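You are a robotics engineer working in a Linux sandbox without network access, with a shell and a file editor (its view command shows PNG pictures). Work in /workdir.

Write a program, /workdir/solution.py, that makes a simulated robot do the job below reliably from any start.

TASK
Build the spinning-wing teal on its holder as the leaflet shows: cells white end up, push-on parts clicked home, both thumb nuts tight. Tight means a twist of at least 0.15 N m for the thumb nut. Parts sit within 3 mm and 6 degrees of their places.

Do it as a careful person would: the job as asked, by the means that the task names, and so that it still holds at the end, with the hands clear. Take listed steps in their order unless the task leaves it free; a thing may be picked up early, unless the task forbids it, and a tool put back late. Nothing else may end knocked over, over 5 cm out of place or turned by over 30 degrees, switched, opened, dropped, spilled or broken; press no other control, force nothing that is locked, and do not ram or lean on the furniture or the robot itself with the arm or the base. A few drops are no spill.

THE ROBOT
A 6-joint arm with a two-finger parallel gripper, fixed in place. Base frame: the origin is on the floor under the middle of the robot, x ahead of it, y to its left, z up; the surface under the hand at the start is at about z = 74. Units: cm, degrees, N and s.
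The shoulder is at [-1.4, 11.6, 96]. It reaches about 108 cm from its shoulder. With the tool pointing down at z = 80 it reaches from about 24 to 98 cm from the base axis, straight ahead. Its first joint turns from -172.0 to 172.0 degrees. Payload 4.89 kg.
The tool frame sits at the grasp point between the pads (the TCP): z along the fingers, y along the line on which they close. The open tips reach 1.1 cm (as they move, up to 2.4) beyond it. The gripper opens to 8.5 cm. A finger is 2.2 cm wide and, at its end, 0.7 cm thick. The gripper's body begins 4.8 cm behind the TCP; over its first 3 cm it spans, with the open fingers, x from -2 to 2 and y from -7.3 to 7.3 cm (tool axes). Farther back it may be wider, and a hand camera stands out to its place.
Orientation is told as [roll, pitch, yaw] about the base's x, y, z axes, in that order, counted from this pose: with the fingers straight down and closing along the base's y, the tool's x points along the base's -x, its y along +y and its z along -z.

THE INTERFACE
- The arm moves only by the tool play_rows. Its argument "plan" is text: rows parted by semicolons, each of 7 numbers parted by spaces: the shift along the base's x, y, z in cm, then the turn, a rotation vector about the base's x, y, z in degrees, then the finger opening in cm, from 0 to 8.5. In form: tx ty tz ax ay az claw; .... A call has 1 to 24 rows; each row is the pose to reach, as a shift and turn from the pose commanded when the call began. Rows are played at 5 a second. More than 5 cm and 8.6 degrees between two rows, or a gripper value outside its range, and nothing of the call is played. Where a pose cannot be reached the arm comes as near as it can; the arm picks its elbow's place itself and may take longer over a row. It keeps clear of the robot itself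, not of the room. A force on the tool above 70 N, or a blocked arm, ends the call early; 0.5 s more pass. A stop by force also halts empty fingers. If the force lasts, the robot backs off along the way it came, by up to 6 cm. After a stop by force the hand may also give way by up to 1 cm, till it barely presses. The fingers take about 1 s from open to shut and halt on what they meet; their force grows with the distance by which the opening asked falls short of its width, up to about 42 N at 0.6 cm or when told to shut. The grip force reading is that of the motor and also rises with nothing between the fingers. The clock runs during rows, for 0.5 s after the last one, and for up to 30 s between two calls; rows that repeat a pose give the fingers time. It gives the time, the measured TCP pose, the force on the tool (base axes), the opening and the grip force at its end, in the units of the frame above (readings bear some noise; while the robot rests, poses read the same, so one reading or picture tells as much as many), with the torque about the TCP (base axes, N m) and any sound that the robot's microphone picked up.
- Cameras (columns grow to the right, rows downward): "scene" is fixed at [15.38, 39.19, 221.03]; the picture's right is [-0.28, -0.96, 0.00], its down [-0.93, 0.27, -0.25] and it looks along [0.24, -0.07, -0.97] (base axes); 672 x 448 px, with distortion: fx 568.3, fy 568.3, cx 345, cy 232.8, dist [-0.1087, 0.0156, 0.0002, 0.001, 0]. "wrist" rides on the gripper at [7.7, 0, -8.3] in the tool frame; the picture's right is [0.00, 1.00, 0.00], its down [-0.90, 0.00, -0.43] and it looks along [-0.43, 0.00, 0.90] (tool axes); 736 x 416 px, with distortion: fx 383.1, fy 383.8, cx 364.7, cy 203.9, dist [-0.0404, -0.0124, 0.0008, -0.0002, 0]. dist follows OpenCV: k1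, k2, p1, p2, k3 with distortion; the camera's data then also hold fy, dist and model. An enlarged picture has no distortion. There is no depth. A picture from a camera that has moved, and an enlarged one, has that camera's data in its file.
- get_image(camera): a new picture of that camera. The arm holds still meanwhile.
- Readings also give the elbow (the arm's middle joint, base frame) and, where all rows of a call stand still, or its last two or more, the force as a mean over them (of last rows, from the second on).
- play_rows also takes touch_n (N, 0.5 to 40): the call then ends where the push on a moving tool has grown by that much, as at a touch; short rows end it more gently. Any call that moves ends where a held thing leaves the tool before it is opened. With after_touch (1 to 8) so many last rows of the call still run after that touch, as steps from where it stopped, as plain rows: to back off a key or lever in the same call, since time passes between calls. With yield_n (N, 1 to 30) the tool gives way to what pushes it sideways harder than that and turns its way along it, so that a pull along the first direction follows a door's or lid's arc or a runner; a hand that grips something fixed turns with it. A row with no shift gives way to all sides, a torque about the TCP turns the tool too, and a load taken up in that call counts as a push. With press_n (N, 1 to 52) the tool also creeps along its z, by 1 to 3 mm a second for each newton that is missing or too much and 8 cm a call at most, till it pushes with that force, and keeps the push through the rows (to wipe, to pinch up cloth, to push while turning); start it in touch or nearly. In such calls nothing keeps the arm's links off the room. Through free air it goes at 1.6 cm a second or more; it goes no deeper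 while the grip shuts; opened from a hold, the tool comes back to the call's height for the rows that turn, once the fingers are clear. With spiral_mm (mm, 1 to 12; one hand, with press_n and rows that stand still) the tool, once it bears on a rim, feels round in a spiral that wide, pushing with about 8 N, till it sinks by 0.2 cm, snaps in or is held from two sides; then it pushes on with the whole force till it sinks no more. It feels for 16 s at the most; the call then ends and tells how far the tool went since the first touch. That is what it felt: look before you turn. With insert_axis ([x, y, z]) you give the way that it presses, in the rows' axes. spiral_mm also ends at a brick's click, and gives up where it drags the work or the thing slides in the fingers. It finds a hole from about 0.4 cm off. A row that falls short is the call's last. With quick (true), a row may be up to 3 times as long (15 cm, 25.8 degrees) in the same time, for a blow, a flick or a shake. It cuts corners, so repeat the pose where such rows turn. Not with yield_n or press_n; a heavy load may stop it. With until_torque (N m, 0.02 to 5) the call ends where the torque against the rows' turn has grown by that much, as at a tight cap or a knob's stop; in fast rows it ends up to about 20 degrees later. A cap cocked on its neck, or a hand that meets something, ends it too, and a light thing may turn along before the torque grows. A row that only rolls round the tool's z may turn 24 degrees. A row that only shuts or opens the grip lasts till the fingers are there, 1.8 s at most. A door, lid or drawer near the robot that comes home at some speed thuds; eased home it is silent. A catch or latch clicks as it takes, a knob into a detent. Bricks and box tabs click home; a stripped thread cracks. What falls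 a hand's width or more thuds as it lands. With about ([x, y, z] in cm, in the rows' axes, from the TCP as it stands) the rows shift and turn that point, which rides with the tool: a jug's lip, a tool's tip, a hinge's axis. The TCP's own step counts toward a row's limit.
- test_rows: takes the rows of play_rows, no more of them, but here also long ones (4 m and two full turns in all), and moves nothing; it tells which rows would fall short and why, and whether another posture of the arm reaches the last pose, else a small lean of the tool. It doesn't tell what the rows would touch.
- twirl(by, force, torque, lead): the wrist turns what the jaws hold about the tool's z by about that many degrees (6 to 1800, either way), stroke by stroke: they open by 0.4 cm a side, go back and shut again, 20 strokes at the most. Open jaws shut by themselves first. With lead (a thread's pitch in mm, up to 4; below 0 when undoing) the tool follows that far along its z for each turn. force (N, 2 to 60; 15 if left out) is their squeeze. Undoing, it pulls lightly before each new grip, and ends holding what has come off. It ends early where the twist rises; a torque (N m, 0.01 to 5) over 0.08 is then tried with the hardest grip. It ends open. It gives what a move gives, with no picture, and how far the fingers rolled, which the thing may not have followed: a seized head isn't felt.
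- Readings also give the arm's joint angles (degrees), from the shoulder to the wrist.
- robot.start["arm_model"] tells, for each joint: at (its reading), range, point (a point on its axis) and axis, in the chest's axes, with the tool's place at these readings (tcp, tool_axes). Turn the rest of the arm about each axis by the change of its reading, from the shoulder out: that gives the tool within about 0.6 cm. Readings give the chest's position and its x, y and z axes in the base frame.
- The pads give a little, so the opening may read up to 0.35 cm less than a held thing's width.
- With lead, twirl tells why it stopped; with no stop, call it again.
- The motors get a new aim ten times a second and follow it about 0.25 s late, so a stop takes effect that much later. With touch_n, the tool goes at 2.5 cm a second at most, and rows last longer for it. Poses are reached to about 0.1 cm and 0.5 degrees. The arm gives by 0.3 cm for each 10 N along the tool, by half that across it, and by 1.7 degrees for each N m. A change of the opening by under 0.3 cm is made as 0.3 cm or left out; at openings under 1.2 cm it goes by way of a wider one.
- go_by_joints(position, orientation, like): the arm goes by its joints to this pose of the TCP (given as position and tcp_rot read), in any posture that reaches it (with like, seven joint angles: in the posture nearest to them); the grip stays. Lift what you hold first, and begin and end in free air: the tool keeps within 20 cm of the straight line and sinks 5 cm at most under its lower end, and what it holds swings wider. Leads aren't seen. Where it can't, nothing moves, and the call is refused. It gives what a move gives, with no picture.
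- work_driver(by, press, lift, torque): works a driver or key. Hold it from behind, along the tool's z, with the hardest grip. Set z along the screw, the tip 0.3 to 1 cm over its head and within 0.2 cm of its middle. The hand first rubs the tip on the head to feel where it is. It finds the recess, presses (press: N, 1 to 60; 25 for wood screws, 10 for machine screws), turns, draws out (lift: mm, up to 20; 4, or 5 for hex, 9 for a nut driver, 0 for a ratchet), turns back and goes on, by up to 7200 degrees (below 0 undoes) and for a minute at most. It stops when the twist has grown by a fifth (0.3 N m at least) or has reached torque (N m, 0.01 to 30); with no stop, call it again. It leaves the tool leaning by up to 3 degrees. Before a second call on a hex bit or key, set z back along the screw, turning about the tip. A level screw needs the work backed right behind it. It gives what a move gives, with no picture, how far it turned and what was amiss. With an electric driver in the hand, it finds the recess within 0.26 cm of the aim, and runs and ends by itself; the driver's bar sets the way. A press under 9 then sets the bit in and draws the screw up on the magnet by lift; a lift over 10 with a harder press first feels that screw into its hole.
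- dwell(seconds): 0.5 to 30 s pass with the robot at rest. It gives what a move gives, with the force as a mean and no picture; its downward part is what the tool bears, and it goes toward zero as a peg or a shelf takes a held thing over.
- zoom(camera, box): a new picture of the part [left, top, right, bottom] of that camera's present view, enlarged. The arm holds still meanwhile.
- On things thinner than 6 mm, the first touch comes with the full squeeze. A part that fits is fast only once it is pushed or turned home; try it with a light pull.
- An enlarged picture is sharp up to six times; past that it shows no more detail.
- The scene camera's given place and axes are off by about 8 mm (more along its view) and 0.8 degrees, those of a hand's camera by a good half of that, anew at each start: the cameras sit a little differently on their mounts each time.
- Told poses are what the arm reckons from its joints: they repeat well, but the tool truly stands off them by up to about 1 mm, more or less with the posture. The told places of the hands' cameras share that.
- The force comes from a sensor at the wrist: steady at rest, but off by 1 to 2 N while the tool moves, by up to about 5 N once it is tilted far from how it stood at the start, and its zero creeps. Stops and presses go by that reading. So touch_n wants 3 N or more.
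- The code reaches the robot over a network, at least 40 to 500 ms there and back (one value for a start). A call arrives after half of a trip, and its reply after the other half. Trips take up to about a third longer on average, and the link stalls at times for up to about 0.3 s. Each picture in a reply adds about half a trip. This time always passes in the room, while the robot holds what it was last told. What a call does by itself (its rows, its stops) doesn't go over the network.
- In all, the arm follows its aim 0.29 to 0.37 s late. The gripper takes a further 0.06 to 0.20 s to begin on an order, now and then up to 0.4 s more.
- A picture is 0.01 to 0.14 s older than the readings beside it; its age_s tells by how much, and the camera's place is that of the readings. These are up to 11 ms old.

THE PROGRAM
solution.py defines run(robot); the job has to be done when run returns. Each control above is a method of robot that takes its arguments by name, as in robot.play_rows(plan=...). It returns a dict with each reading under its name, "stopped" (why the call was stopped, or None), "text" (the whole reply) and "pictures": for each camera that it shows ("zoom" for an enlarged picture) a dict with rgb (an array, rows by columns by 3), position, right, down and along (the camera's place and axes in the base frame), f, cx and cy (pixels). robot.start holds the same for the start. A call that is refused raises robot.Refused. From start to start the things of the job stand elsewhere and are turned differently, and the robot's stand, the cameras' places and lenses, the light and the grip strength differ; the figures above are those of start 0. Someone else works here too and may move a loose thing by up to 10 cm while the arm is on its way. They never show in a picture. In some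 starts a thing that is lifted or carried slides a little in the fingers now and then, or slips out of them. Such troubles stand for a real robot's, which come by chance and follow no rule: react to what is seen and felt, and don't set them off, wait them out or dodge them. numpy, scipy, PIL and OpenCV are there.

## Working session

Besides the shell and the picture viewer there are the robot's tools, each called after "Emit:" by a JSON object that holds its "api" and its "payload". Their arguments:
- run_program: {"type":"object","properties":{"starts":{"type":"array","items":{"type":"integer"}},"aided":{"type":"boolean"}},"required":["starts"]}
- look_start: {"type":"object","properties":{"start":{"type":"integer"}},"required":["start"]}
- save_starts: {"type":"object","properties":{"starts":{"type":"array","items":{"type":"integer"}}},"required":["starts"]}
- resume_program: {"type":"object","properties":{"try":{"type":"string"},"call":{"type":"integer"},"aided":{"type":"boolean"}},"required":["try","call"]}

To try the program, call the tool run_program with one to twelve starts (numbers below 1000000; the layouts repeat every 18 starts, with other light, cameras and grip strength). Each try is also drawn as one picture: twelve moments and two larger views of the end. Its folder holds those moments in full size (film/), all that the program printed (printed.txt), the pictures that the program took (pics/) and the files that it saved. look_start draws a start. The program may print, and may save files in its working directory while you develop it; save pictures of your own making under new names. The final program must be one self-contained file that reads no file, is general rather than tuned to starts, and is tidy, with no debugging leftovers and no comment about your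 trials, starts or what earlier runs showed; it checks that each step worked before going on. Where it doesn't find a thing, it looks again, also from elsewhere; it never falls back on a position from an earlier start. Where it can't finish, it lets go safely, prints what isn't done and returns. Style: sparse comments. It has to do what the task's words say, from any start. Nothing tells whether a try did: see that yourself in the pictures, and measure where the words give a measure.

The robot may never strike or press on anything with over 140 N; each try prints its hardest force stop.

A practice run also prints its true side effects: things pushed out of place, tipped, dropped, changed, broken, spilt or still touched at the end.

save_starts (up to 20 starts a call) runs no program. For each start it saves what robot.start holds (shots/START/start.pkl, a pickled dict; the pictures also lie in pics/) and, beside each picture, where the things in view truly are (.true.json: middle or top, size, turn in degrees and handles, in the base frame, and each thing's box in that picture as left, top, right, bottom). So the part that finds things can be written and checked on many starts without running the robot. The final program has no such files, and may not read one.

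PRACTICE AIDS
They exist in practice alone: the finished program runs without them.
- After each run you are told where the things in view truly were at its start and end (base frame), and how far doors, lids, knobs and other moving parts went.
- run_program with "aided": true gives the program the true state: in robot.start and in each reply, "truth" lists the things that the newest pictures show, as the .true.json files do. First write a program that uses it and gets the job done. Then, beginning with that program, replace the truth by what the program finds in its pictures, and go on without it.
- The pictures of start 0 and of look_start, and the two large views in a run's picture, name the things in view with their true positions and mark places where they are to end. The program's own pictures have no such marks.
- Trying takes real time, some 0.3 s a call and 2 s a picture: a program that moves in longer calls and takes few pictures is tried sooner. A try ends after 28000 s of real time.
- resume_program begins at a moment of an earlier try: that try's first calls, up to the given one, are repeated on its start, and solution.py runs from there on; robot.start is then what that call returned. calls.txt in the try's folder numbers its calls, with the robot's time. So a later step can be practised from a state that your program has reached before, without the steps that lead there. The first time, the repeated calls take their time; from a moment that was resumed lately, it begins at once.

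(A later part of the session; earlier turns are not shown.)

```bash
cd /workdir && cat dev/bench.py
```

```text
from plan import *
from devlog import note  # dev

LEAFLET, ELBOW_ROOM = leaflet_shape(), Shape().solid(lathe(0, 0, (0, 8), (6, 8)))
SURVEY = [(48, -14), (70, -12), (68, 20), (46, 20), (46, 58), (66, 56)]
WIDER = [(36, -24), (60, -34), (82, 2), (78, 38), (58, 72), (36, 70), (34, 38), (34, 4)]


def around(shape, pose, margin):
    P = apply(pose, shape.vertices)
    return np.vstack([P + margin * d for d in np.vstack([np.eye(3), -np.eye(3)])])


class Part:
    def __init__(self, name, kind, seat):
        self.name, self.kind, self.shape, self.seat = name, KINDS[kind], KINDS[kind].shape, seat
        self.pose, self.last, self.grips, self.tries = None, None, [], 0
        self.inspected = self.sorted = self.built = False


class Bench:
    """Knows where things lie, and finds, takes and sets down parts."""

    def __init__(self, arm, parts):
        self.arm, self.parts, self.holder = arm, parts, Part('holder', 'holder', None)
        self.leaflet, self.held, self.grasp, self.grip = None, None, None, None
        self.duck, self.tint, self.bare, self.shunned = None, None, [], []

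    def others(self, *without):
        known = [(p.shape, p.pose) for p in (self.holder, *self.parts)
                 if p.pose is not None and p is not self.held and p not in without]
        return known + [(LEAFLET, self.leaflet)] * (self.leaflet is not None)

    def look(self, points=None, *without):
        view = self.arm.look(points)
        view.blockers += self.others(*without)
        if self.held:
            view.blockers.append((self.held.shape, view.tool @ self.grasp))
        return view

    def blocked(self, path, gap, margin):
        others = self.others()
        return any(self.arm.hits(T, gap, others, margin)
                   or self.held and collides(self.held.shape, T @ self.grasp, others, margin) for T in path)

    def travel(self, T, claw=None):
        """Goes to T: straight if that is near and free, else over the top of everything on the way."""
        arm = self.arm
        gap = arm.gap if claw is None else claw
        distance, angle = apart(arm.aim, T)
        if distance < 9 and angle < 20 and not self.blocked(arm.steps(arm.aim, T, 1.0), max(gap, arm.gap), 0.3):
            return arm.follow([arm.aim, T], claw, 2.0)
        hanging = [lowest(hand_shape(0.0), E) - E[2, 3] for E in (arm.aim, T)]
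        hanging += [lowest(self.held.shape, E @ self.grasp) - E[2, 3] for E in (arm.aim, T) if self.held]
        tallest = max([3.0] + [np.ptp(p.shape.vertices[:, 2]) for p in self.parts if not p.built and p is not self.held])
        height = TABLE + tallest + 1.5 - min(hanging) if self.leaflet is not None else 106.0
        while height < 114 and self.blocked(arm.route(T, height)[1:-1], gap, 1.2):
            height += 2
        arm.follow(arm.route(T, height), claw)

    def overlook(self, target, distance, lean, yaw=0):
        T = self.arm.in_reach(self.arm.facing(target, distance, yaw, lean))
        while self.blocked([T], 8.5, 2.0):
            T = self.arm.in_reach(raised(T, 2))
        self.travel(T, 8.5)

    def wide_view(self, x, y, distance=46):
        self.overlook((x, y, TABLE), distance, 8 if x < 50 else 20)
        return self.arm.look()

    def sides(self, part, middle, distance, radius, angles):
        """Views of what lies within radius of middle, from these yaws and leans."""
        views = []
        for yaw, lean in angles:
            self.overlook(middle, distance, lean, yaw)
            views.append(self.look(ring(*middle, radius), part))
        return views

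    def colours(self, views, middle=None, paints=None):
        if middle is None:
            middle = (62, 20) if self.holder.pose is None else self.holder.pose[:2, 3] - (3, 0)
        out = [Colours(v, middle, self.tint if paints else None) for v in views]
        for c in out:
            for shape, pose in self.others():
                c.cover(shape, pose, 1, paints)
        return out

    def spot(self, parts, views, passes=(True, False)):
        """Looks for these parts in the views, first as they usually lie, then in any way; True if all were found."""
        colours = self.colours(views)
        for usual in passes:
            for part in sorted((p for p in parts if p.pose is None), key=lambda p: list(KINDS).index(p.kind.name)):
                score, pose = search(part.kind, colours, part.kind.usual if usual else part.kind.looks)
                note('spot', part.name, score, pose)  # dev
                if score > (0.62 if usual else 0.52):
                    part.pose, part.inspected, part.sorted = pose, False, False
                    for c in colours:
                        c.cover(part.shape, pose)
        return all(p.pose is not None for p in parts)

    def survey(self):
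        """Finds the holder, the leaflet and all loose parts, and notes where the table is bare."""
        loose = [p for p in self.parts if not p.built and p is not self.held]
        views = [self.wide_view(*at) for at in SURVEY[::1 if self.arm.pose[1, 3] < 20 else -1]]
        spare = iter(WIDER)

        def find(parts):
            while not self.spot(parts, views):
                more = [self.wide_view(*at) for at in islice(spare, 4)]
                if not more:
                    return False
                views.extend(more)
            return True

        for part in loose:
            part.pose = None
        if self.holder.pose is None:
            if not find([self.holder]):
                raise Trouble('the holder was not found')
            self.leaflet = find_leaflet(self.colours(views), self.holder.pose)[1]
            self.calibrate()
            for view in views:
                view.mount = self.arm.mount
            self.leaflet = None
            self.leaflet = find_leaflet(self.colours(views), self.holder.pose)[1]
        find(loose)
        grid = np.stack(np.meshgrid(np.arange(30, 76, 2.0), np.arange(-20, 62, 2.0), TABLE), -1).reshape(-1, 3)
        P = grid[:, None] + np.vstack([ring(0, 0, 0, r, 12) for r in (0.5, 3, 5.5)])
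        colours = [Colours(v, self.holder.pose[:2, 3]) for v in views]
        self.tint = np.median([c.tint for c in colours], axis=0)
        self.bare = grid[(np.max([c.view.at(c['table'], P) for c in colours], axis=0) > 0.4).mean(1) > 0.93, :2]

    def calibrate(self):
        """Finds how the camera sits on the hand, from the finger pads and the holder seen from four sides."""
        arm, holder, views = self.arm, self.holder, []
        for yaw, lean in ((0, 2), (-75, 25), (85, 25), (0, 28)):
            self.overlook(apply(holder.pose, (0, 0, 2)), 26, lean, yaw)
            views.append(arm.look())
        pads = Item(views[0].blockers[0][0], shift(), [0.005] * 6, True)
        items, slack = [Item(holder.shape, holder.pose, (2, 2, 0.1, 0.15, 0.15, 5)), pads], (0.6, 0.6, 0.8, 0.7, 0.7, 0.7)
        poses, scores, arm.mount = adjust(items, views, (1.2, 1.0, 0.8) + ROUGH + FINE, slack)
        note('calib', np.array(scores), inv(MOUNT) @ arm.mount, poses[0])  # dev
        holder.pose = poses[0]

    def locate(self, part):
        """Measures where a loose part lies from where the hand is now; False if it is not there."""
        shape, pose = part.shape, part.pose
        view = self.look(around(shape, pose, 1.0), part)
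        turns = not (part.kind.round and abs(pose[2, 2]) > 0.9)
        pose = scan(shape, pose, view, (0.9, 0.9, 0, 0, 0, 8 * turns))
        slack = FLAT if part.inspected else part.kind.slack
        pose, score = fit(shape, pose, [view], (*slack[:5], 10 if turns else 0.1))
        note('locate', part.name, score, inv(part.pose) @ pose, view=view, items=[(shape, pose)])  # dev
        part.pose = pose if score > 0.45 else None
        return part.pose is not None

    def spot_anyhow(self, part, views, near, reach):
        guesses = [pose for pose in (part.pose, self.duck @ part.seat) if pose is not None]
        part.pose = None
        return search_anyhow(part.kind, self.colours(views, None, part.shape.paints), near, reach, guesses)

    def inspect(self, part):
        """Tells from close by and from two or three sides how a part lies; False if it is not there."""
        middle, radius, expected = apply(part.pose, part.shape.middle), part.shape.radius, part.pose
        side = 80 * np.copysign(1, middle[1] - self.holder.pose[1, 3])
        views = self.sides(part, middle, 18 + 1.5 * radius, radius + 3, ((0, 28), (side, 28)))
        part.pose = None
        score, pose = search(part.kind, self.colours(views, middle[:2]), part.kind.looks, True)
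        if score < 0.75:
            note('flat', part.name, score, pose)  # dev
            part.pose = expected
            views += self.sides(part, middle, 18 + 1.5 * radius, radius + 3, [(-side / 2, 0)])
            other_score, other = self.spot_anyhow(part, views, middle, radius + 2)
            if other_score > score + 0.05:
                score, pose = other_score, other
        for view in views:  # dev
            note('inspect', part.name, score, pose, view=view, items=[(part.shape, pose)] * (pose is not None))  # dev
        if score > 0.5:
            part.pose, part.inspected = pose, True
        return part.pose is not None

    def tell_ends(self, part):
        """Looks straight down on a lying part to tell its tapered foot from its top."""
        shape, twin = part.shape, part.kind.twin
        self.overlook(apply(part.pose, shape.middle), 18, 0)
        if self.locate(part):
            view = self.arm.look(around(shape, part.pose, 0.3), 6.0)
            pose = fit(shape, part.pose, [view], FLAT)[0]
            note('ends', likelier(shape, pose, pose @ twin, view), pose, view=view, items=[])  # dev
            part.pose, part.sorted = pose if likelier(shape, pose, pose @ twin, view) > 0 else pose @ twin, True

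    def trace(self, part, x, y):
        """Looks round this place for a part that may have fallen on other things; False if it is not there."""
        near = np.array([x, y, TABLE + 5])
        views = self.sides(part, near, 40, 18, ((0, 12), (80, 20), (-80, 20)))
        score, part.pose = self.spot_anyhow(part, views, near, 18)
        for view in views:  # dev
            note('trace', part.name, score, part.pose, view=view, items=[(part.shape, part.pose)] * (part.pose is not None))  # dev
        return part.pose is not None and self.inspect(part)

    def refind(self, part):
        """Looks for the part where it was last seen, on the teal, and all over the table."""
        part.sorted = False
        if part.last is not None:
            for distance in (34, 46):
                if self.spot([part], [self.wide_view(*part.last[:2], distance)], [False]) and self.inspect(part):
                    return
            if self.trace(part, *part.last[:2]) or self.trace(part, *self.duck[:2, 3]):
                return
        self.survey()
        if (part.pose is None or not self.inspect(part)) and not any(self.trace(part, *at) for at in SURVEY):
            raise Trouble(f'the {part.name} was not found')

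    def way(self, planner, part):
        return planner.way(part.kind, part.pose, part.grips, self.spots(part, planner.later.others))

    def move(self, part, planned=(), make_room=True):
        """Tries the next move towards one of the part's last grips; True if it ends with the part held so."""
        if part.pose is None:
            self.refind(part)
        part.last = apply(part.pose, part.shape.middle)
        if part.kind.name == 'receiver' and not part.sorted and abs(part.pose[2, 2]) < 0.5:
            self.tell_ends(part)
            return False
        way = self.way(Planner(self.arm, self.others(part), planned), part)
        if way is None and make_room and self.make_room(part, planned):
            return False
        way = way or self.way(Planner(self.arm, self.others(part), planned, tight=True), part)
        if way is None:
            raise Trouble(f'there is no way to take the {part.name}')
        part.pose, grip, new = way
        if self.pick(part, grip) and new is not None:
            self.put_down(new)
        return self.held is part

    def make_room(self, part, planned):
        """Moves away a loose part that is in the way of taking this one; False if there is none."""
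        near = sorted((p for p in self.parts if p.pose is not None and not p.built and p is not part),
                      key=lambda p: np.linalg.norm(apply(p.pose, p.shape.skin) - part.last, axis=1).min())
        for without in [[p] for p in near[:3]] + [near[:2], near[:3]]:
            if self.way(Planner(self.arm, self.others(part, *without), planned), part):
                note('room for', part.name, without[0].name)  # dev
                self.move(without[0], [*planned, (ELBOW_ROOM, shift(*part.last[:2], TABLE))], False)
                return True
        return False

    def take(self, part):
        """Ends with the part in one of its last grips, setting it down and taking it anew where that is needed."""
        if not any(self.move(part) for _ in range(14)):
            raise Trouble(f'the {part.name} could not be taken')

    def spots(self, part, others):
        """Places on the bare table to set the part down, the handiest first."""
        near = apply(self.arm.pose @ self.grasp if part is self.held else part.pose, part.shape.middle)[:2]
        spots = np.vstack([near, self.bare])
        out = np.linalg.norm(spots - self.arm.base[:2], axis=1)
        room = cKDTree(np.vstack([apply(pose, shape.skin)[:, :2] for shape, pose in others])).query(spots)[0]
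        cost = np.linalg.norm(spots - near, axis=1) + 3 * np.maximum(0, abs(out - 52) - 10)
        cost += sum(100 * (np.linalg.norm(spots - p, axis=1) < 15) for p in self.shunned)
        return spots[np.argsort(cost + 5 * np.maximum(0, 4 + part.shape.radius - room))][:60]

    def pick(self, part, grip):
        arm, opening, expected = self.arm, min(8.5, grip.width + 2 * grip.room), part.pose
        T = part.pose @ grip.tool
        self.travel(next(E for E in (backed(T, d) for d in (8, 6.5, 5)) if arm.reaches(E)), opening)
        if not self.locate(part):
            return False
        distance, angle = apart(expected @ grip.tool, part.pose @ grip.tool)
        if distance > 0.8 or angle > 8:
            return False
        T = part.pose @ grip.tool
        low = raised(T, max(0.0, TABLE + 0.18 - lowest(hand_shape(round(grip.width, 1)), T)))
        arm.line(backed(low, 4), 1.5, rest=0)
        if not arm.line(low, 0.5, touch_n=6):
            return self.miss(part, T)
        arm.jaws(0)
        note('pick', part.name, arm.gap - grip.width, inv(T) @ arm.pose, arm.force)  # dev
        if not -0.45 < arm.gap - grip.width < 0.25:
            arm.jaws(opening)
            return self.miss(part, T)
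        off = (inv(arm.pose) @ T)[:3, 3] * [1, 0, 1]
        self.held, self.grip, self.grasp, arm.holding = part, grip, shift(*off) @ inv(grip.tool), grip.width
        part.inspected = False
        out = Planner(arm, self.others(), tight=grip.room < 0.25).way_out(part.kind, part.pose, grip)
        if out is not None and out[:3, 3].any():
            arm.line(raised(out @ arm.aim, 0.4), 0.5, rest=0)
        arm.line(raised(arm.aim, 2), 0.7, rest=0)
        return True

    def miss(self, part, T):
        """Backs away from a grip that has failed, so as to look anew and try another."""
        note('MISS', part.name, inv(T) @ self.arm.pose, self.arm.force, self.arm.torque)  # dev
        self.arm.missed.append(T)
        self.arm.line(backed(self.arm.pose, 5), 1.0)
        part.pose = None
        return False

    def let_go(self, away=5.0):
        part, arm = self.held, self.arm
        part.pose, self.held, arm.holding = arm.pose @ self.grasp, None, 0.0
        arm.jaws(self.grip.width + 2 * self.grip.room)
        arm.line(backed(arm.aim, away), 1.0)
        arm.sync()

    def lose(self):
        """Notes that the held part has slipped out, and backs away from it."""
        part, arm = self.held, self.arm
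        part.last = apply(arm.pose @ self.grasp, part.shape.middle)
        part.pose, self.held, arm.holding = None, None, 0.0
        arm.line(raised(arm.aim, 5), 1.0)

    def see_held(self, view):
        """Measures how the held part sits in the fingers; False if it has slid far or does not look right."""
        shape, play, middle = self.held.shape, self.held.kind.play, shift(*self.held.shape.middle)
        grasp, score = fit(shape, self.grasp, [view], play, (0.3,) + FINE, True)
        starts = self.grasp, scan(shape, self.grasp, view, (0.9, 0, 0.9, 0, 20, 0), True)
        free = np.maximum(play, (0.5, 0, 0.5, 2, 6, 2))
        slid, better = max((fit(shape, s, [view], free, (0.3,) + FINE, True) for s in starts), key=lambda f: f[1])
        c = shift(*apply(self.grasp, shape.middle))  # dev
        note('held', self.held.name, score, inv(c) @ grasp @ inv(self.grasp) @ c, 'free', better, inv(c) @ slid @ inv(self.grasp) @ c, view=view, items=[(shape, view.tool @ (slid if better > score + 0.06 else grasp))])  # dev
        if better > score + (-0.02 if apart(self.grasp @ middle, grasp @ middle)[0] > 0.12 else 0.06):
            grasp, score = slid, better
        if score > 0.5:
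            self.grasp = grasp
            view.blockers[-1] = (shape, view.tool @ grasp)
        distance, angle = apart(self.grasp @ middle, inv(self.grip.tool) @ middle)
        return score > 0.5 and distance < 0.6 and angle < 10

    def set_aside(self):
        """Sets the held part down on the bare table, the way up that it is."""
        kind, grip = self.held.kind, self.grip._replace(tool=inv(self.grasp))
        rest, spots = kind.settled(self.arm.pose @ self.grasp), self.spots(self.held, self.others())
        new = next(Planner(self.arm, self.others()).places(kind, rest, grip, spots), None)
        if new is None:
            raise Trouble(f'there is no room to set the {self.held.name} down')
        self.grip = grip
        self.put_down(new)

    def put_down(self, pose):
        arm, part = self.arm, self.held
        self.travel(raised(pose, 2.0) @ inv(self.grasp))
        self.see_held(self.look(around(part.shape, arm.pose @ self.grasp, 0.7)))
        arm.line(raised(pose, 0.6) @ inv(self.grasp), 0.7)
        arm.line(raised(arm.aim, -1.4), 0.12, touch_n=4)
        note('down', part.name, inv(pose) @ arm.pose @ self.grasp, arm.force)  # dev
        self.let_go()
        part.last = apply(part.pose, part.shape.middle)
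        if self.inspect(part) and part.kind.twin is not None and part.pose[:3, 2] @ pose[:3, 2] < -0.7:
            part.pose = part.pose @ part.kind.twin
```

```bash
cd /workdir && cat dev/plan.py
```

```text
from arm import *
from kinds import *


def in_the_open(shape, pose, others, margin):
    return not any(collides(shape, raised(pose, h), others, margin) for h in (0, 2, 4, 6, 8))


def above_table(T, width):
    return T[2, 2] < -0.55 and lowest(hand_shape(round(width, 1)), T) > TABLE + 0.12


def backed(T, distance):
    return T @ shift(0, 0, -distance)


class Planner:
    """Chooses grips, and places to set a part down where it has to be taken anew.

    others are the things in the way now, and planned are those that will be when the part is taken again.
    A tight planner leaves hardly any room round the fingers."""

    def __init__(self, arm, others, planned=(), tight=False):
        self.arm, self.others, self.planned, self.tight = arm, others, planned, tight
        self.later = Planner(arm, [*others, *planned]) if planned or tight else self

    def near_enough(self, pose, grip):
        T = pose @ grip.tool
        return above_table(T, grip.width) and all(self.arm.reaches(E) for E in (T, raised(T, 2), backed(T, 5)))

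    def way_out(self, kind, pose, grip):
        """The shift along the table that the held part needs before it can be lifted, or None if there is none."""
        def free(move, margin):
            return not (any(collides(kind.shape, move @ pose, [o], min(margin, m)) for o, m in zip(self.others, gaps))
                        or self.arm.hits(move @ pose @ grip.tool, grip.width, self.others, margin * (not self.tight)))

        gaps = [next((m for m in (0.3, 0.1, -0.1, -0.4, -0.8) if not collides(kind.shape, pose, [o], m + 0.03)), -1.4)
                for o in self.others]
        for out in np.vstack([np.zeros(3)] + [ring(0, 0, 0, d, 8) for d in (1.5, 3, 5, 8)]):
            slide = np.linspace(0, out + 0.4 * UP, int(2.5 * np.linalg.norm(out)) + 1)[1:]
            if (all(free(shift(*out + h * UP), 0.3) for h in (1, 2, 4, 6.5, 9)) and all(free(shift(*p), 0.1) for p in slide)
                    and self.arm.reaches(shift(*out) @ pose @ grip.tool)):
                return shift(*out)
        return None

    def clear(self, kind, pose, grip, margin=0.25):
        T, gap = pose @ grip.tool, grip.width + 2 * grip.room
        path = [backed(T, d) for d in (0, 2.5, 5)] + [raised(backed(T, 8), h) for h in (0, 4, 8) if tilt(T) > 5]
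        return (not any(self.arm.hits(E, gap, self.others, margin * (not self.tight)) for E in path)
                and not self.arm.hits(T, gap, [(kind.shape, pose)], -0.05) and self.way_out(kind, pose, grip) is not None)

    def effort(self, pose, grip):
        T = pose @ grip.tool
        missed = sum(150 * np.exp(-np.linalg.norm((T - M)[:3] * [2, 2, 2, 0.3])) for M in self.arm.missed)
        return grip.cost + missed + tilt(T) ** 2 / 40 + abs(self.arm.posture(T)[1]) / 12 + 12 * max(0.0, -T[2, 0])

    def ranked(self, kind, pose, grips):
        """Ways to take the part, best first, as its pose (one of those that are alike) and the grip."""
        grips = [g._replace(room=0.22) for g in grips] if self.tight else grips
        ways = [(pose @ S, g) for S in kind.alike for g in grips if (pose[2] @ S @ g.tool)[2] < -0.55]
        return sorted((w for w in ways if self.near_enough(*w)), key=lambda w: self.effort(*w))

    def direct(self, kind, pose, grips):
        """A way to take the part with one of these grips, or None."""
        ways = self.ranked(kind, pose, grips)
        return next((w for margin in (0.7, 0.2) for w in ways if self.clear(kind, *w, margin)), None)

    def regrasp(self, kind, pose, grips, spots, detour=True):
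        """A way to take the part and a pose to leave it in that is nearer to allowing one of these grips, or None."""
        now, level = max((pose @ S)[2, 2] for S in kind.alike), kind.settled(pose) @ inv(pose)
        ways = self.ranked(kind, pose, kind.grips)
        clear = lru_cache(None)(lambda i: self.clear(kind, *ways[i]))
        better = sorted((r for r in kind.rests if not r[2, 3] and r[2, 2] > min(now + 0.3, 0.9)), key=lambda r: -r[2, 2])
        for rest in better + [None] * detour:
            laid = [level @ p if rest is None else resting(kind.shape, rest) for p, _ in ways]
            costs = [(self.effort(p, g) + tilt(L @ g.tool) ** 2 / 40, i) for i, ((p, g), L) in enumerate(zip(ways, laid))
                     if above_table(L @ g.tool, g.width)]
            for i in islice((i for _, i in sorted(costs) if clear(i)), 6):
                for new in islice(self.later.places(kind, laid[i], ways[i][1], spots), 40):
                    if (self.later.regrasp(kind, new, grips, spots, False) if rest is None
                            else rest[2, 2] < 0.9 or self.later.direct(kind, new, grips)):
                        return *ways[i], new
        return None

    def way(self, kind, pose, grips, spots):
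        """The next move towards one of these grips: the part's pose, a grip, and where to set it down, if anywhere."""
        way = self.direct(kind, pose, grips) if not self.planned else None
        return (*way, None) if way else self.regrasp(kind, pose, grips, spots)

    def places(self, kind, rest, grip, spots):
        for x, y in spots:
            poses = [shift(x, y) @ turn('z', yaw) @ rest for yaw in range(0, 360, 15)]
            for pose in sorted((p for p in poses if self.near_enough(p, grip)), key=lambda p: self.effort(p, grip)):
                if in_the_open(kind.shape, pose, self.others, 1.5) and self.clear(kind, pose, grip, 0.7):
                    yield pose
```

```bash
cd /workdir && cat dev/arm.py && cat dev/kinds.py
```

```text
from parts import *

DOWN = turn('y', 180)
MOUNT = shift(7.7, 0, -8.3) @ turn('y', -25.5) @ turn('z', 90)
WRIST_LIMIT, LINK_RADIUS = 171.0, 6.5
BODY = body_shape()


def between(A, B, t):
    T = twist(np.r_[0, 0, 0, np.radians(rotvec(B @ inv(A))) * t]) @ A
    T[:3, 3] = A[:3, 3] + t * (B[:3, 3] - A[:3, 3])
    return T


def apart(A, B):
    return np.linalg.norm(A[:3, 3] - B[:3, 3]), np.linalg.norm(rotvec(B @ inv(A)))


def raised(T, dz):
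    return shift(0, 0, dz) @ T


def tilt(T):
    """How far the tool leans from straight down."""
    return np.degrees(np.arccos(np.clip(-T[2, 2], -1, 1)))


class Arm:
    def __init__(self, robot):
        self.robot, start = robot, robot.start
        model = start['arm_model']
        point, axis = np.array(model['point']), np.array(model['axis'])
        self.base = point[0] @ np.array(start['chest axes']) + start['chest position']
        flat = point - np.outer(point @ axis[1], axis[1])
        self.upper, self.fore = np.linalg.norm(flat[3] - flat[1]), np.linalg.norm(flat[4] - flat[3])
        self.stretch = self.upper + self.fore
        self.offset = (point[6] - point[0]) @ axis[1]
        self.elbow_link = abs((point[6] - point[5]) @ axis[5])
        self.length = (np.array(model['tcp']) - point[5]) @ axis[6]
        self.mount, self.biases, self.holding, self.clicks, self.pops = MOUNT.copy(), [], 0.0, 0, 0
        self.missed = []
        self.read(start)
        self.aim, self.claw = self.pose.copy(), min(8.5, self.gap)
        self.lens = start['pictures']['wrist']

    def read(self, reply):
        self.reply = reply
        self.pose = placed(Rotation.from_euler('xyz', reply['tcp_rot'], degrees=True).as_matrix(), reply['position']) @ DOWN
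        self.gap, self.force = reply['finger_gap'], np.array(reply['contact_force'])
        self.torque = np.array(reply['ft_torque'])
        self.listen(reply)

    def listen(self, reply):
        """Keeps count of the catches that snap home and of those that pop out again."""
        heard = str(reply.get('heard'))
        self.clicks, self.pops = self.clicks + heard.count('snap'), self.pops + heard.count('pop')
        return reply

    def wrist(self, p, z):
        """For the tool at p, pointing along z: the wrist's centre and the axis of the arm's plane."""
        centre = p - self.length * z
        x, y = centre[:2] - self.base[:2]
        a = np.arctan2(y, x) - np.arcsin(min(1.0, self.offset / np.hypot(x, y)))
        return centre, np.array([-np.sin(a), np.cos(a), 0])

    def posture(self, T):
        """The span from shoulder to wrist, the last joint's angle and the forearm's end."""
        z, y = T[:3, 2], T[:3, 1]
        centre, normal = self.wrist(T[:3, 3], z)
        end = centre + self.elbow_link * unit(np.cross(normal, z)) - self.offset * normal
        roll = np.degrees(np.arctan2(np.cross(normal, y) @ z, normal @ y))
        return np.linalg.norm(end - self.base), roll, end

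    def links(self, T):
        """Points along the upper arm, the forearm and the wrist's joints."""
        (span, _, end), (centre, normal) = self.posture(T), self.wrist(T[:3, 3], T[:3, 2])
        along, out = unit(end - self.base), (self.upper ** 2 - self.fore ** 2 + span ** 2) / (2 * span)
        elbow = self.base + out * along + np.sqrt(max(0.0, self.upper ** 2 - out ** 2)) * np.cross(along, normal)
        side = self.offset * normal
        return np.vstack([np.linspace(self.base, elbow, 10) + side, np.linspace(elbow, end, 12),
                          np.linspace(end, end + side, 5), np.linspace(end + side, centre, 4)])

    def hits(self, T, gap, others, margin):
        """Whether the hand at T, or the arm that holds it there, comes within margin of the others or the table."""
        if lowest(BODY, T) < TABLE + 0.6 or collides(hand_shape(round(gap, 1)), T, others, margin):
            return True
        links, room = self.links(T), LINK_RADIUS + max(margin, 0.0) + 0.8
        return (collides(BODY, T, others, margin + 0.4) or links[:, 2].min() < TABLE + room
                or any(shape.within(apply(inv(at), links), room) for shape, at in others))

    def beyond(self, T):
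        """How far T is out of reach; below 0 if the arm would be folded too tightly there."""
        span = self.posture(T)[0]
        return span - np.clip(span, 14 + tilt(T) / 4.5, self.stretch - 0.8)

    def reaches(self, T):
        _, roll, end = self.posture(T)
        outward = (end - self.base)[:2] @ (T[:2, 3] - self.base[:2]) > 0
        return outward and self.beyond(T) == 0 and abs(roll) < WRIST_LIMIT

    def rolled(self, p, z, roll):
        normal = self.wrist(p, z)[1]
        y = turn(z, roll)[:3, :3] @ unit(normal - (normal @ z) * z)
        return placed(np.column_stack([np.cross(y, z), y, z]), p)

    def in_reach(self, T):
        """T, moved towards the base or away from it until it is well within reach."""
        for _ in range(40):
            extra = self.beyond(T)
            if extra == 0:
                break
            T = shift(*-(extra + 0.1 * np.sign(extra)) * unit(T[:2, 3] - self.base[:2])) @ T
        return T

    def play(self, poses, claws=None, **options):
        """Plays the poses as rows; True if they all ran."""
        claws = [self.claw] * len(poses) if claws is None else claws
        while poses:
            n = min(24, len(poses))
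            turns = [rotvec(T @ inv(self.aim)) for T in poses[:n]]
            n = next((i for i, v in enumerate(turns) if np.linalg.norm(v) > 170), n)
            rows = [(*(T[:3, 3] - self.aim[:3, 3]), *v, c) for T, v, c in zip(poses[:n], turns, claws)]
            self.read(self.robot.play_rows(plan=';'.join(' '.join(f'{x:.4f}' for x in r) for r in rows), **options))
            self.claw, self.aim = claws[n - 1], poses[n - 1].copy()
            poses, claws = poses[n:], claws[n:]
            short = self.reply['stopped'] or apart(self.aim, self.pose)[0] > 2.0
            if short or 'press_n' in options:
                self.sync()
            if self.gap < self.holding - 0.55:
                raise Slipped()
            if short:
                return False
        return True

    def sync(self):
        """Takes the measured pose for the commanded one, which a stop or a press leaves unknown."""
        self.aim = self.pose.copy()

    def steps(self, A, B, step, angle=7.0):
        d, a = apart(A, B)
        n = max(1, int(np.ceil(max(d / step, a / angle))))
        return [between(A, B, (i + 1) / n) for i in range(n)]

    def line(self, T, step=2.0, rest=1, **options):
        return self.play(self.steps(self.aim, T, step) + [T] * rest, **options)

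    def roll(self, angle, wait=0, **options):
        turns = np.linspace(0, angle, int(abs(angle) / 20.5) + 2)[1:]
        return self.play([self.aim] * wait + [self.aim @ turn('z', a) for a in turns], **options)

    def route(self, T, height):
        """Up, round the base with the last joint kept in its range, and down to T."""
        A, B = (self.in_reach(raised(E, max(0.0, height - E[2, 3]))) for E in (self.aim, T))
        ra, rb = A[:3, 3] - self.base, B[:3, 3] - self.base
        a, b = (np.array([np.hypot(*r[:2]), heading(r), r[2], self.posture(E)[1], *E[:3, 2]]) for r, E in ((ra, A), (rb, B)))
        n = int(max(apart(A, B)[0] / 3, abs(b[3] - a[3]) / 6, apart(A, B)[1] / 6)) + 1
        path = [self.aim, A]
        for v in np.linspace(a, b, n + 1)[1:]:
            p = self.base + apply(turn('z', v[1]), [v[0], 0, v[2]])
            path.append(self.in_reach(self.rolled(p, unit(v[4:]), v[3])))
        return path + [T]

    def follow(self, path, claw=None, step=4.0):
        if claw is not None:
            self.claw = claw
        poses = [E for A, B in zip(path, path[1:]) if max(apart(A, B)) > 1e-3 for E in self.steps(A, B, step, 8.3)]
        if not self.play(poses + [path[-1]] * 2):
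            raise Stopped('the arm was stopped on its way: ' + str(self.reply['stopped']))

    def jaws(self, claw):
        self.play([self.aim] * 3, [float(np.clip(claw, 0, 8.5))] * 3)

    def look(self, points=None, most=4.0):
        """A picture from the hand's camera, enlarged round these points."""
        size = np.array(self.lens['rgb'].shape[1::-1], float)
        low, high = np.zeros(2), size
        if points is not None:
            Q = apply(inv(self.pose @ self.mount), points)
            uv = self.lens['f'] * Q[:, :2] / np.maximum(Q[:, 2:], 1.0) + [self.lens['cx'], self.lens['cy']]
            uv = np.clip(uv, 0, size)
            span = size * np.clip(((np.ptp(uv, axis=0) + 24) / size).max(), 1 / most, 1)
            low = np.clip((uv.min(0) + uv.max(0) - span) / 2, 0, size - span)
            high = low + span
        pic = self.listen(self.robot.zoom(camera='wrist', box=[int(round(x)) for x in (*low, *high)]))['pictures']['zoom']
        axes = Rotation.from_matrix(np.column_stack([pic['right'], pic['down'], pic['along']]))
        tool = placed(axes.as_matrix(), pic['position']) @ inv(MOUNT)
        if len(self.biases) < 10:
            self.biases.append(tool[:3, 3] - self.pose[:3, 3])
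        tool[:3, 3] -= np.median(self.biases, axis=0)
        return View(pic, tool, self.mount, [(hand_shape(self.gap), tool)])

    def facing(self, target, distance, yaw, lean):
        """The tool pose that puts the camera this far from target, its view leaning from the vertical."""
        T = turn('z', yaw) @ turn('y', 25.5 - lean) @ DOWN
        camera = T @ MOUNT
        T[:3, 3] = np.asarray(target) - distance * camera[:3, 2] - camera[:3, 3]
        return T
from see import *

# A hold is a place to pinch a part: the point between the pads, the line on which they close,
# the width there, the room to leave on each side, and how far the tips may go past the point.
Hold = namedtuple('Hold', 'point across width room depths')
Grip = namedtuple('Grip', 'tool width room cost')
UPRIGHT, OVER = shift(), turn('x', 180)
ON_X, ON_Y = [turn('y', 90), turn('y', -90)], [turn('x', 90), turn('x', -90)]
ON_BEAK = [turn('x', roll) @ turn('y', 26) for roll in (10, -10)]
FLAT, LEANING = (1.5, 1.5, 0.07, 0.3, 0.3, 20), (1.5, 1.5, 0.15, 4, 4, 20)
SNUG, LOOSE = (0.3, 0.05, 0.05, 1, 4, 1), (0.3, 0.15, 0.15, 4, 5, 4)


class Kind:
    """What is known of one kind of part.

    marks and spot: the colours that show it up, and their patches' radius. rests: the ways it can lie, of which
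    the first `usual` are looked for first. alike: turns that leave it the same. twin: a turn that only a close
    look tells. lean: how far the tool may lean when it puts the part in. slack and play: how far off it may be
    on the table and in the fingers."""

    def __init__(self, name, shape, marks, spot, rests, holds=(), usual=1, alike=(), twin=None, lean=0, slack=FLAT,
                 play=SNUG):
        self.name, self.shape, self.marks, self.spot, self.rests, self.holds = name, shape, marks.split(), spot, rests, holds
        self.usual, self.alike, self.lean, self.slack = rests[:usual], [UPRIGHT, *alike], lean, slack
        self.round, self.twin, self.play = len(alike) > 4, twin, np.array(play)
        self.looks = [r for r in rests if twin is None or r is not OVER]

    def distance(self, A, B):
        """How far any point of the part at one pose is from its like at the other, along an axis."""
        return min(abs(apply(A @ S - B, self.shape.vertices)).max() for S in self.alike)

    def settled(self, pose):
        """The part at rest on the table in the attitude that is nearest to that of pose."""
        rests = [rest @ S for rest in self.rests if not rest[2, 3] for S in self.alike]
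        return resting(self.shape, max(rests, key=lambda rest: rest[2, :3] @ pose[2, :3]))

    def grip(self, hold, angle, flip, depth, side=0.0):
        """The tool's pose in the part's frame; at angle 0 it comes from above."""
        y = -np.array(hold.across) * flip
        z = apply(turn(hold.across, angle), -UP if abs(y[2]) < 0.5 else (-1, 0, 0))
        tool = placed(np.column_stack([np.cross(y, z), y, z]), hold.point)
        cost = 8 * abs(side) + 12 * (hold.depths[0] - depth) + 25 * self.holds.index(hold)
        return Grip(tool @ shift(side, 0, depth - tip_reach(hold.width)), hold.width, hold.room, cost)

    @cached_property
    def grips(self):
        return [self.grip(hold, angle, flip, depth, side) for hold in self.holds for angle in range(0, 360, 9)
                for flip in (1, -1) for depth in hold.depths for side in (0, 0.6, -0.6)]

    @cached_property
    def final_grips(self):
        hold = self.holds[0]
        return [self.grip(hold, angle, flip, hold.depths[0] - 0.011 * abs(angle))
                for angle in range(-self.lean, self.lean + 1, 5) for flip in (1, -1)]


ROUND = [turn('z', a) for a in range(15, 360, 15)]
HALF = [turn('z', 180)]
KINDS = {k.name: k for k in (
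    Kind('holder', holder_shape(), 'olive', 4.0, [UPRIGHT]),
    Kind('wing', wing_shape(), 'green', 1.6, [shift(0, 0, 1.23), turn('y', -2.2)],
         [Hold((-1.4, 0, 0), (0, 1, 0), 1.6, 0.5, (0.55,))]),
    Kind('belly', belly_shape(), 'dark', 4.0, [UPRIGHT], [Hold((1.4, 0, 1.9), (0, 1, 0), 3.5, 0.25, (0.36,))], lean=20),
    Kind('back', back_shape(), 'brown', 5.0, [UPRIGHT], [Hold((-0.3, 0, 5.7), (0, 1, 0), 2.22, 0.7, (0.62,))], lean=30),
    Kind('motor', motor_shape(), 'red', 1.5, [UPRIGHT, *ON_X],
         [Hold((0, 0, 3.8), (0, 1, 0), 2.8, 0.6, (0.6, 0.35)), Hold((0.83, 0, 3.3), (1, 0, 0), 4.46, 0.6, (0.8, 0.5)),
          Hold((1.4, 0, 0.6), (0, 1, 0), 2.78, 0.6, (0.6, 0.35))], lean=10),
    Kind('head', head_shape(), 'rust', 2.0, [*ON_Y, UPRIGHT, *ON_BEAK],
         [Hold((0.87, 0, 3.4), (0, 1, 0), 3.35, 0.7, (0.9,)), Hold((2.15, 0, 2.9), (1, 0, 0), 7.75, 0.37, (1.0, 0.6)),
          Hold((0.7, 0, 2.64), (0, 0, 1), 5.28, 0.6, (1.0, 0.6))],
         usual=2, slack=LEANING, play=LOOSE),
    Kind('receiver', receiver_shape(), 'orange', 1.6, [ON_X[0], UPRIGHT, ON_Y[0], OVER],
         [Hold((0, 0, 3.6), (0, 1, 0), 2.8, 0.6, (0.9, 0.45, 0.25)), Hold((0, 0, 3.4), (1, 0, 0), 1.2, 0.6, (0.9, 0.45)),
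          Hold((0, 0, 1.0), (0, 1, 0), 2.8, 0.6, (0.9, 0.45, 0.25)), Hold((0, 0, 2.3), (0, 0, 1), 4.6, 0.6, (0.4, 0.25))],
         alike=HALF, twin=shift(0, 0, 4.6) @ OVER),
    Kind('bridge', bridge_shape(), 'yellow', 2.0, [UPRIGHT, OVER, *ON_X],
         [Hold((0, 0, 0.6), (0, 1, 0), 6.19, 0.5, (0.42, 0.25)), Hold((0, 0, 0.6), (1, 0, 0), 3.6, 0.6, (0.42, 0.25))],
         alike=HALF, twin=shift(0, 0, 1.11) @ OVER),
    Kind('cell', cell_shape(), 'white blue', 0.9, [UPRIGHT, ON_X[0], OVER],
         [Hold((0, 0, 2.85), (0, 1, 0), 1.65, 0.5, (0.6, 0.35)), Hold((0, 0, 1.7), (0, 1, 0), 1.62, 0.5, (0.9, 0.45)),
          Hold((0, 0, 0.6), (0, 1, 0), 1.62, 0.5, (0.35,)), Hold((0, 0, 1.71), (0, 0, 1), 3.43, 0.5, (0.5, 0.25))], alike=ROUND),
    Kind('tail', tail_shape(), 'dark', 1.8, [UPRIGHT, *ON_Y],
         [Hold((-2.2, 0, 0.55), (0, 1, 0), 2.61, 0.5, (0.25,)), Hold((-2.45, 0, 0.55), (1, 0, 0), 6.7, 0.6, (0.35, 0.2))]),
    Kind('nut', nut_shape(), 'black', 1.3, [UPRIGHT, OVER, ON_X[0]],
         [Hold((0, 0, 0.96), (0, 1, 0), 2.4, 0.5, (0.5, 0.3))], alike=ROUND),
)}
```

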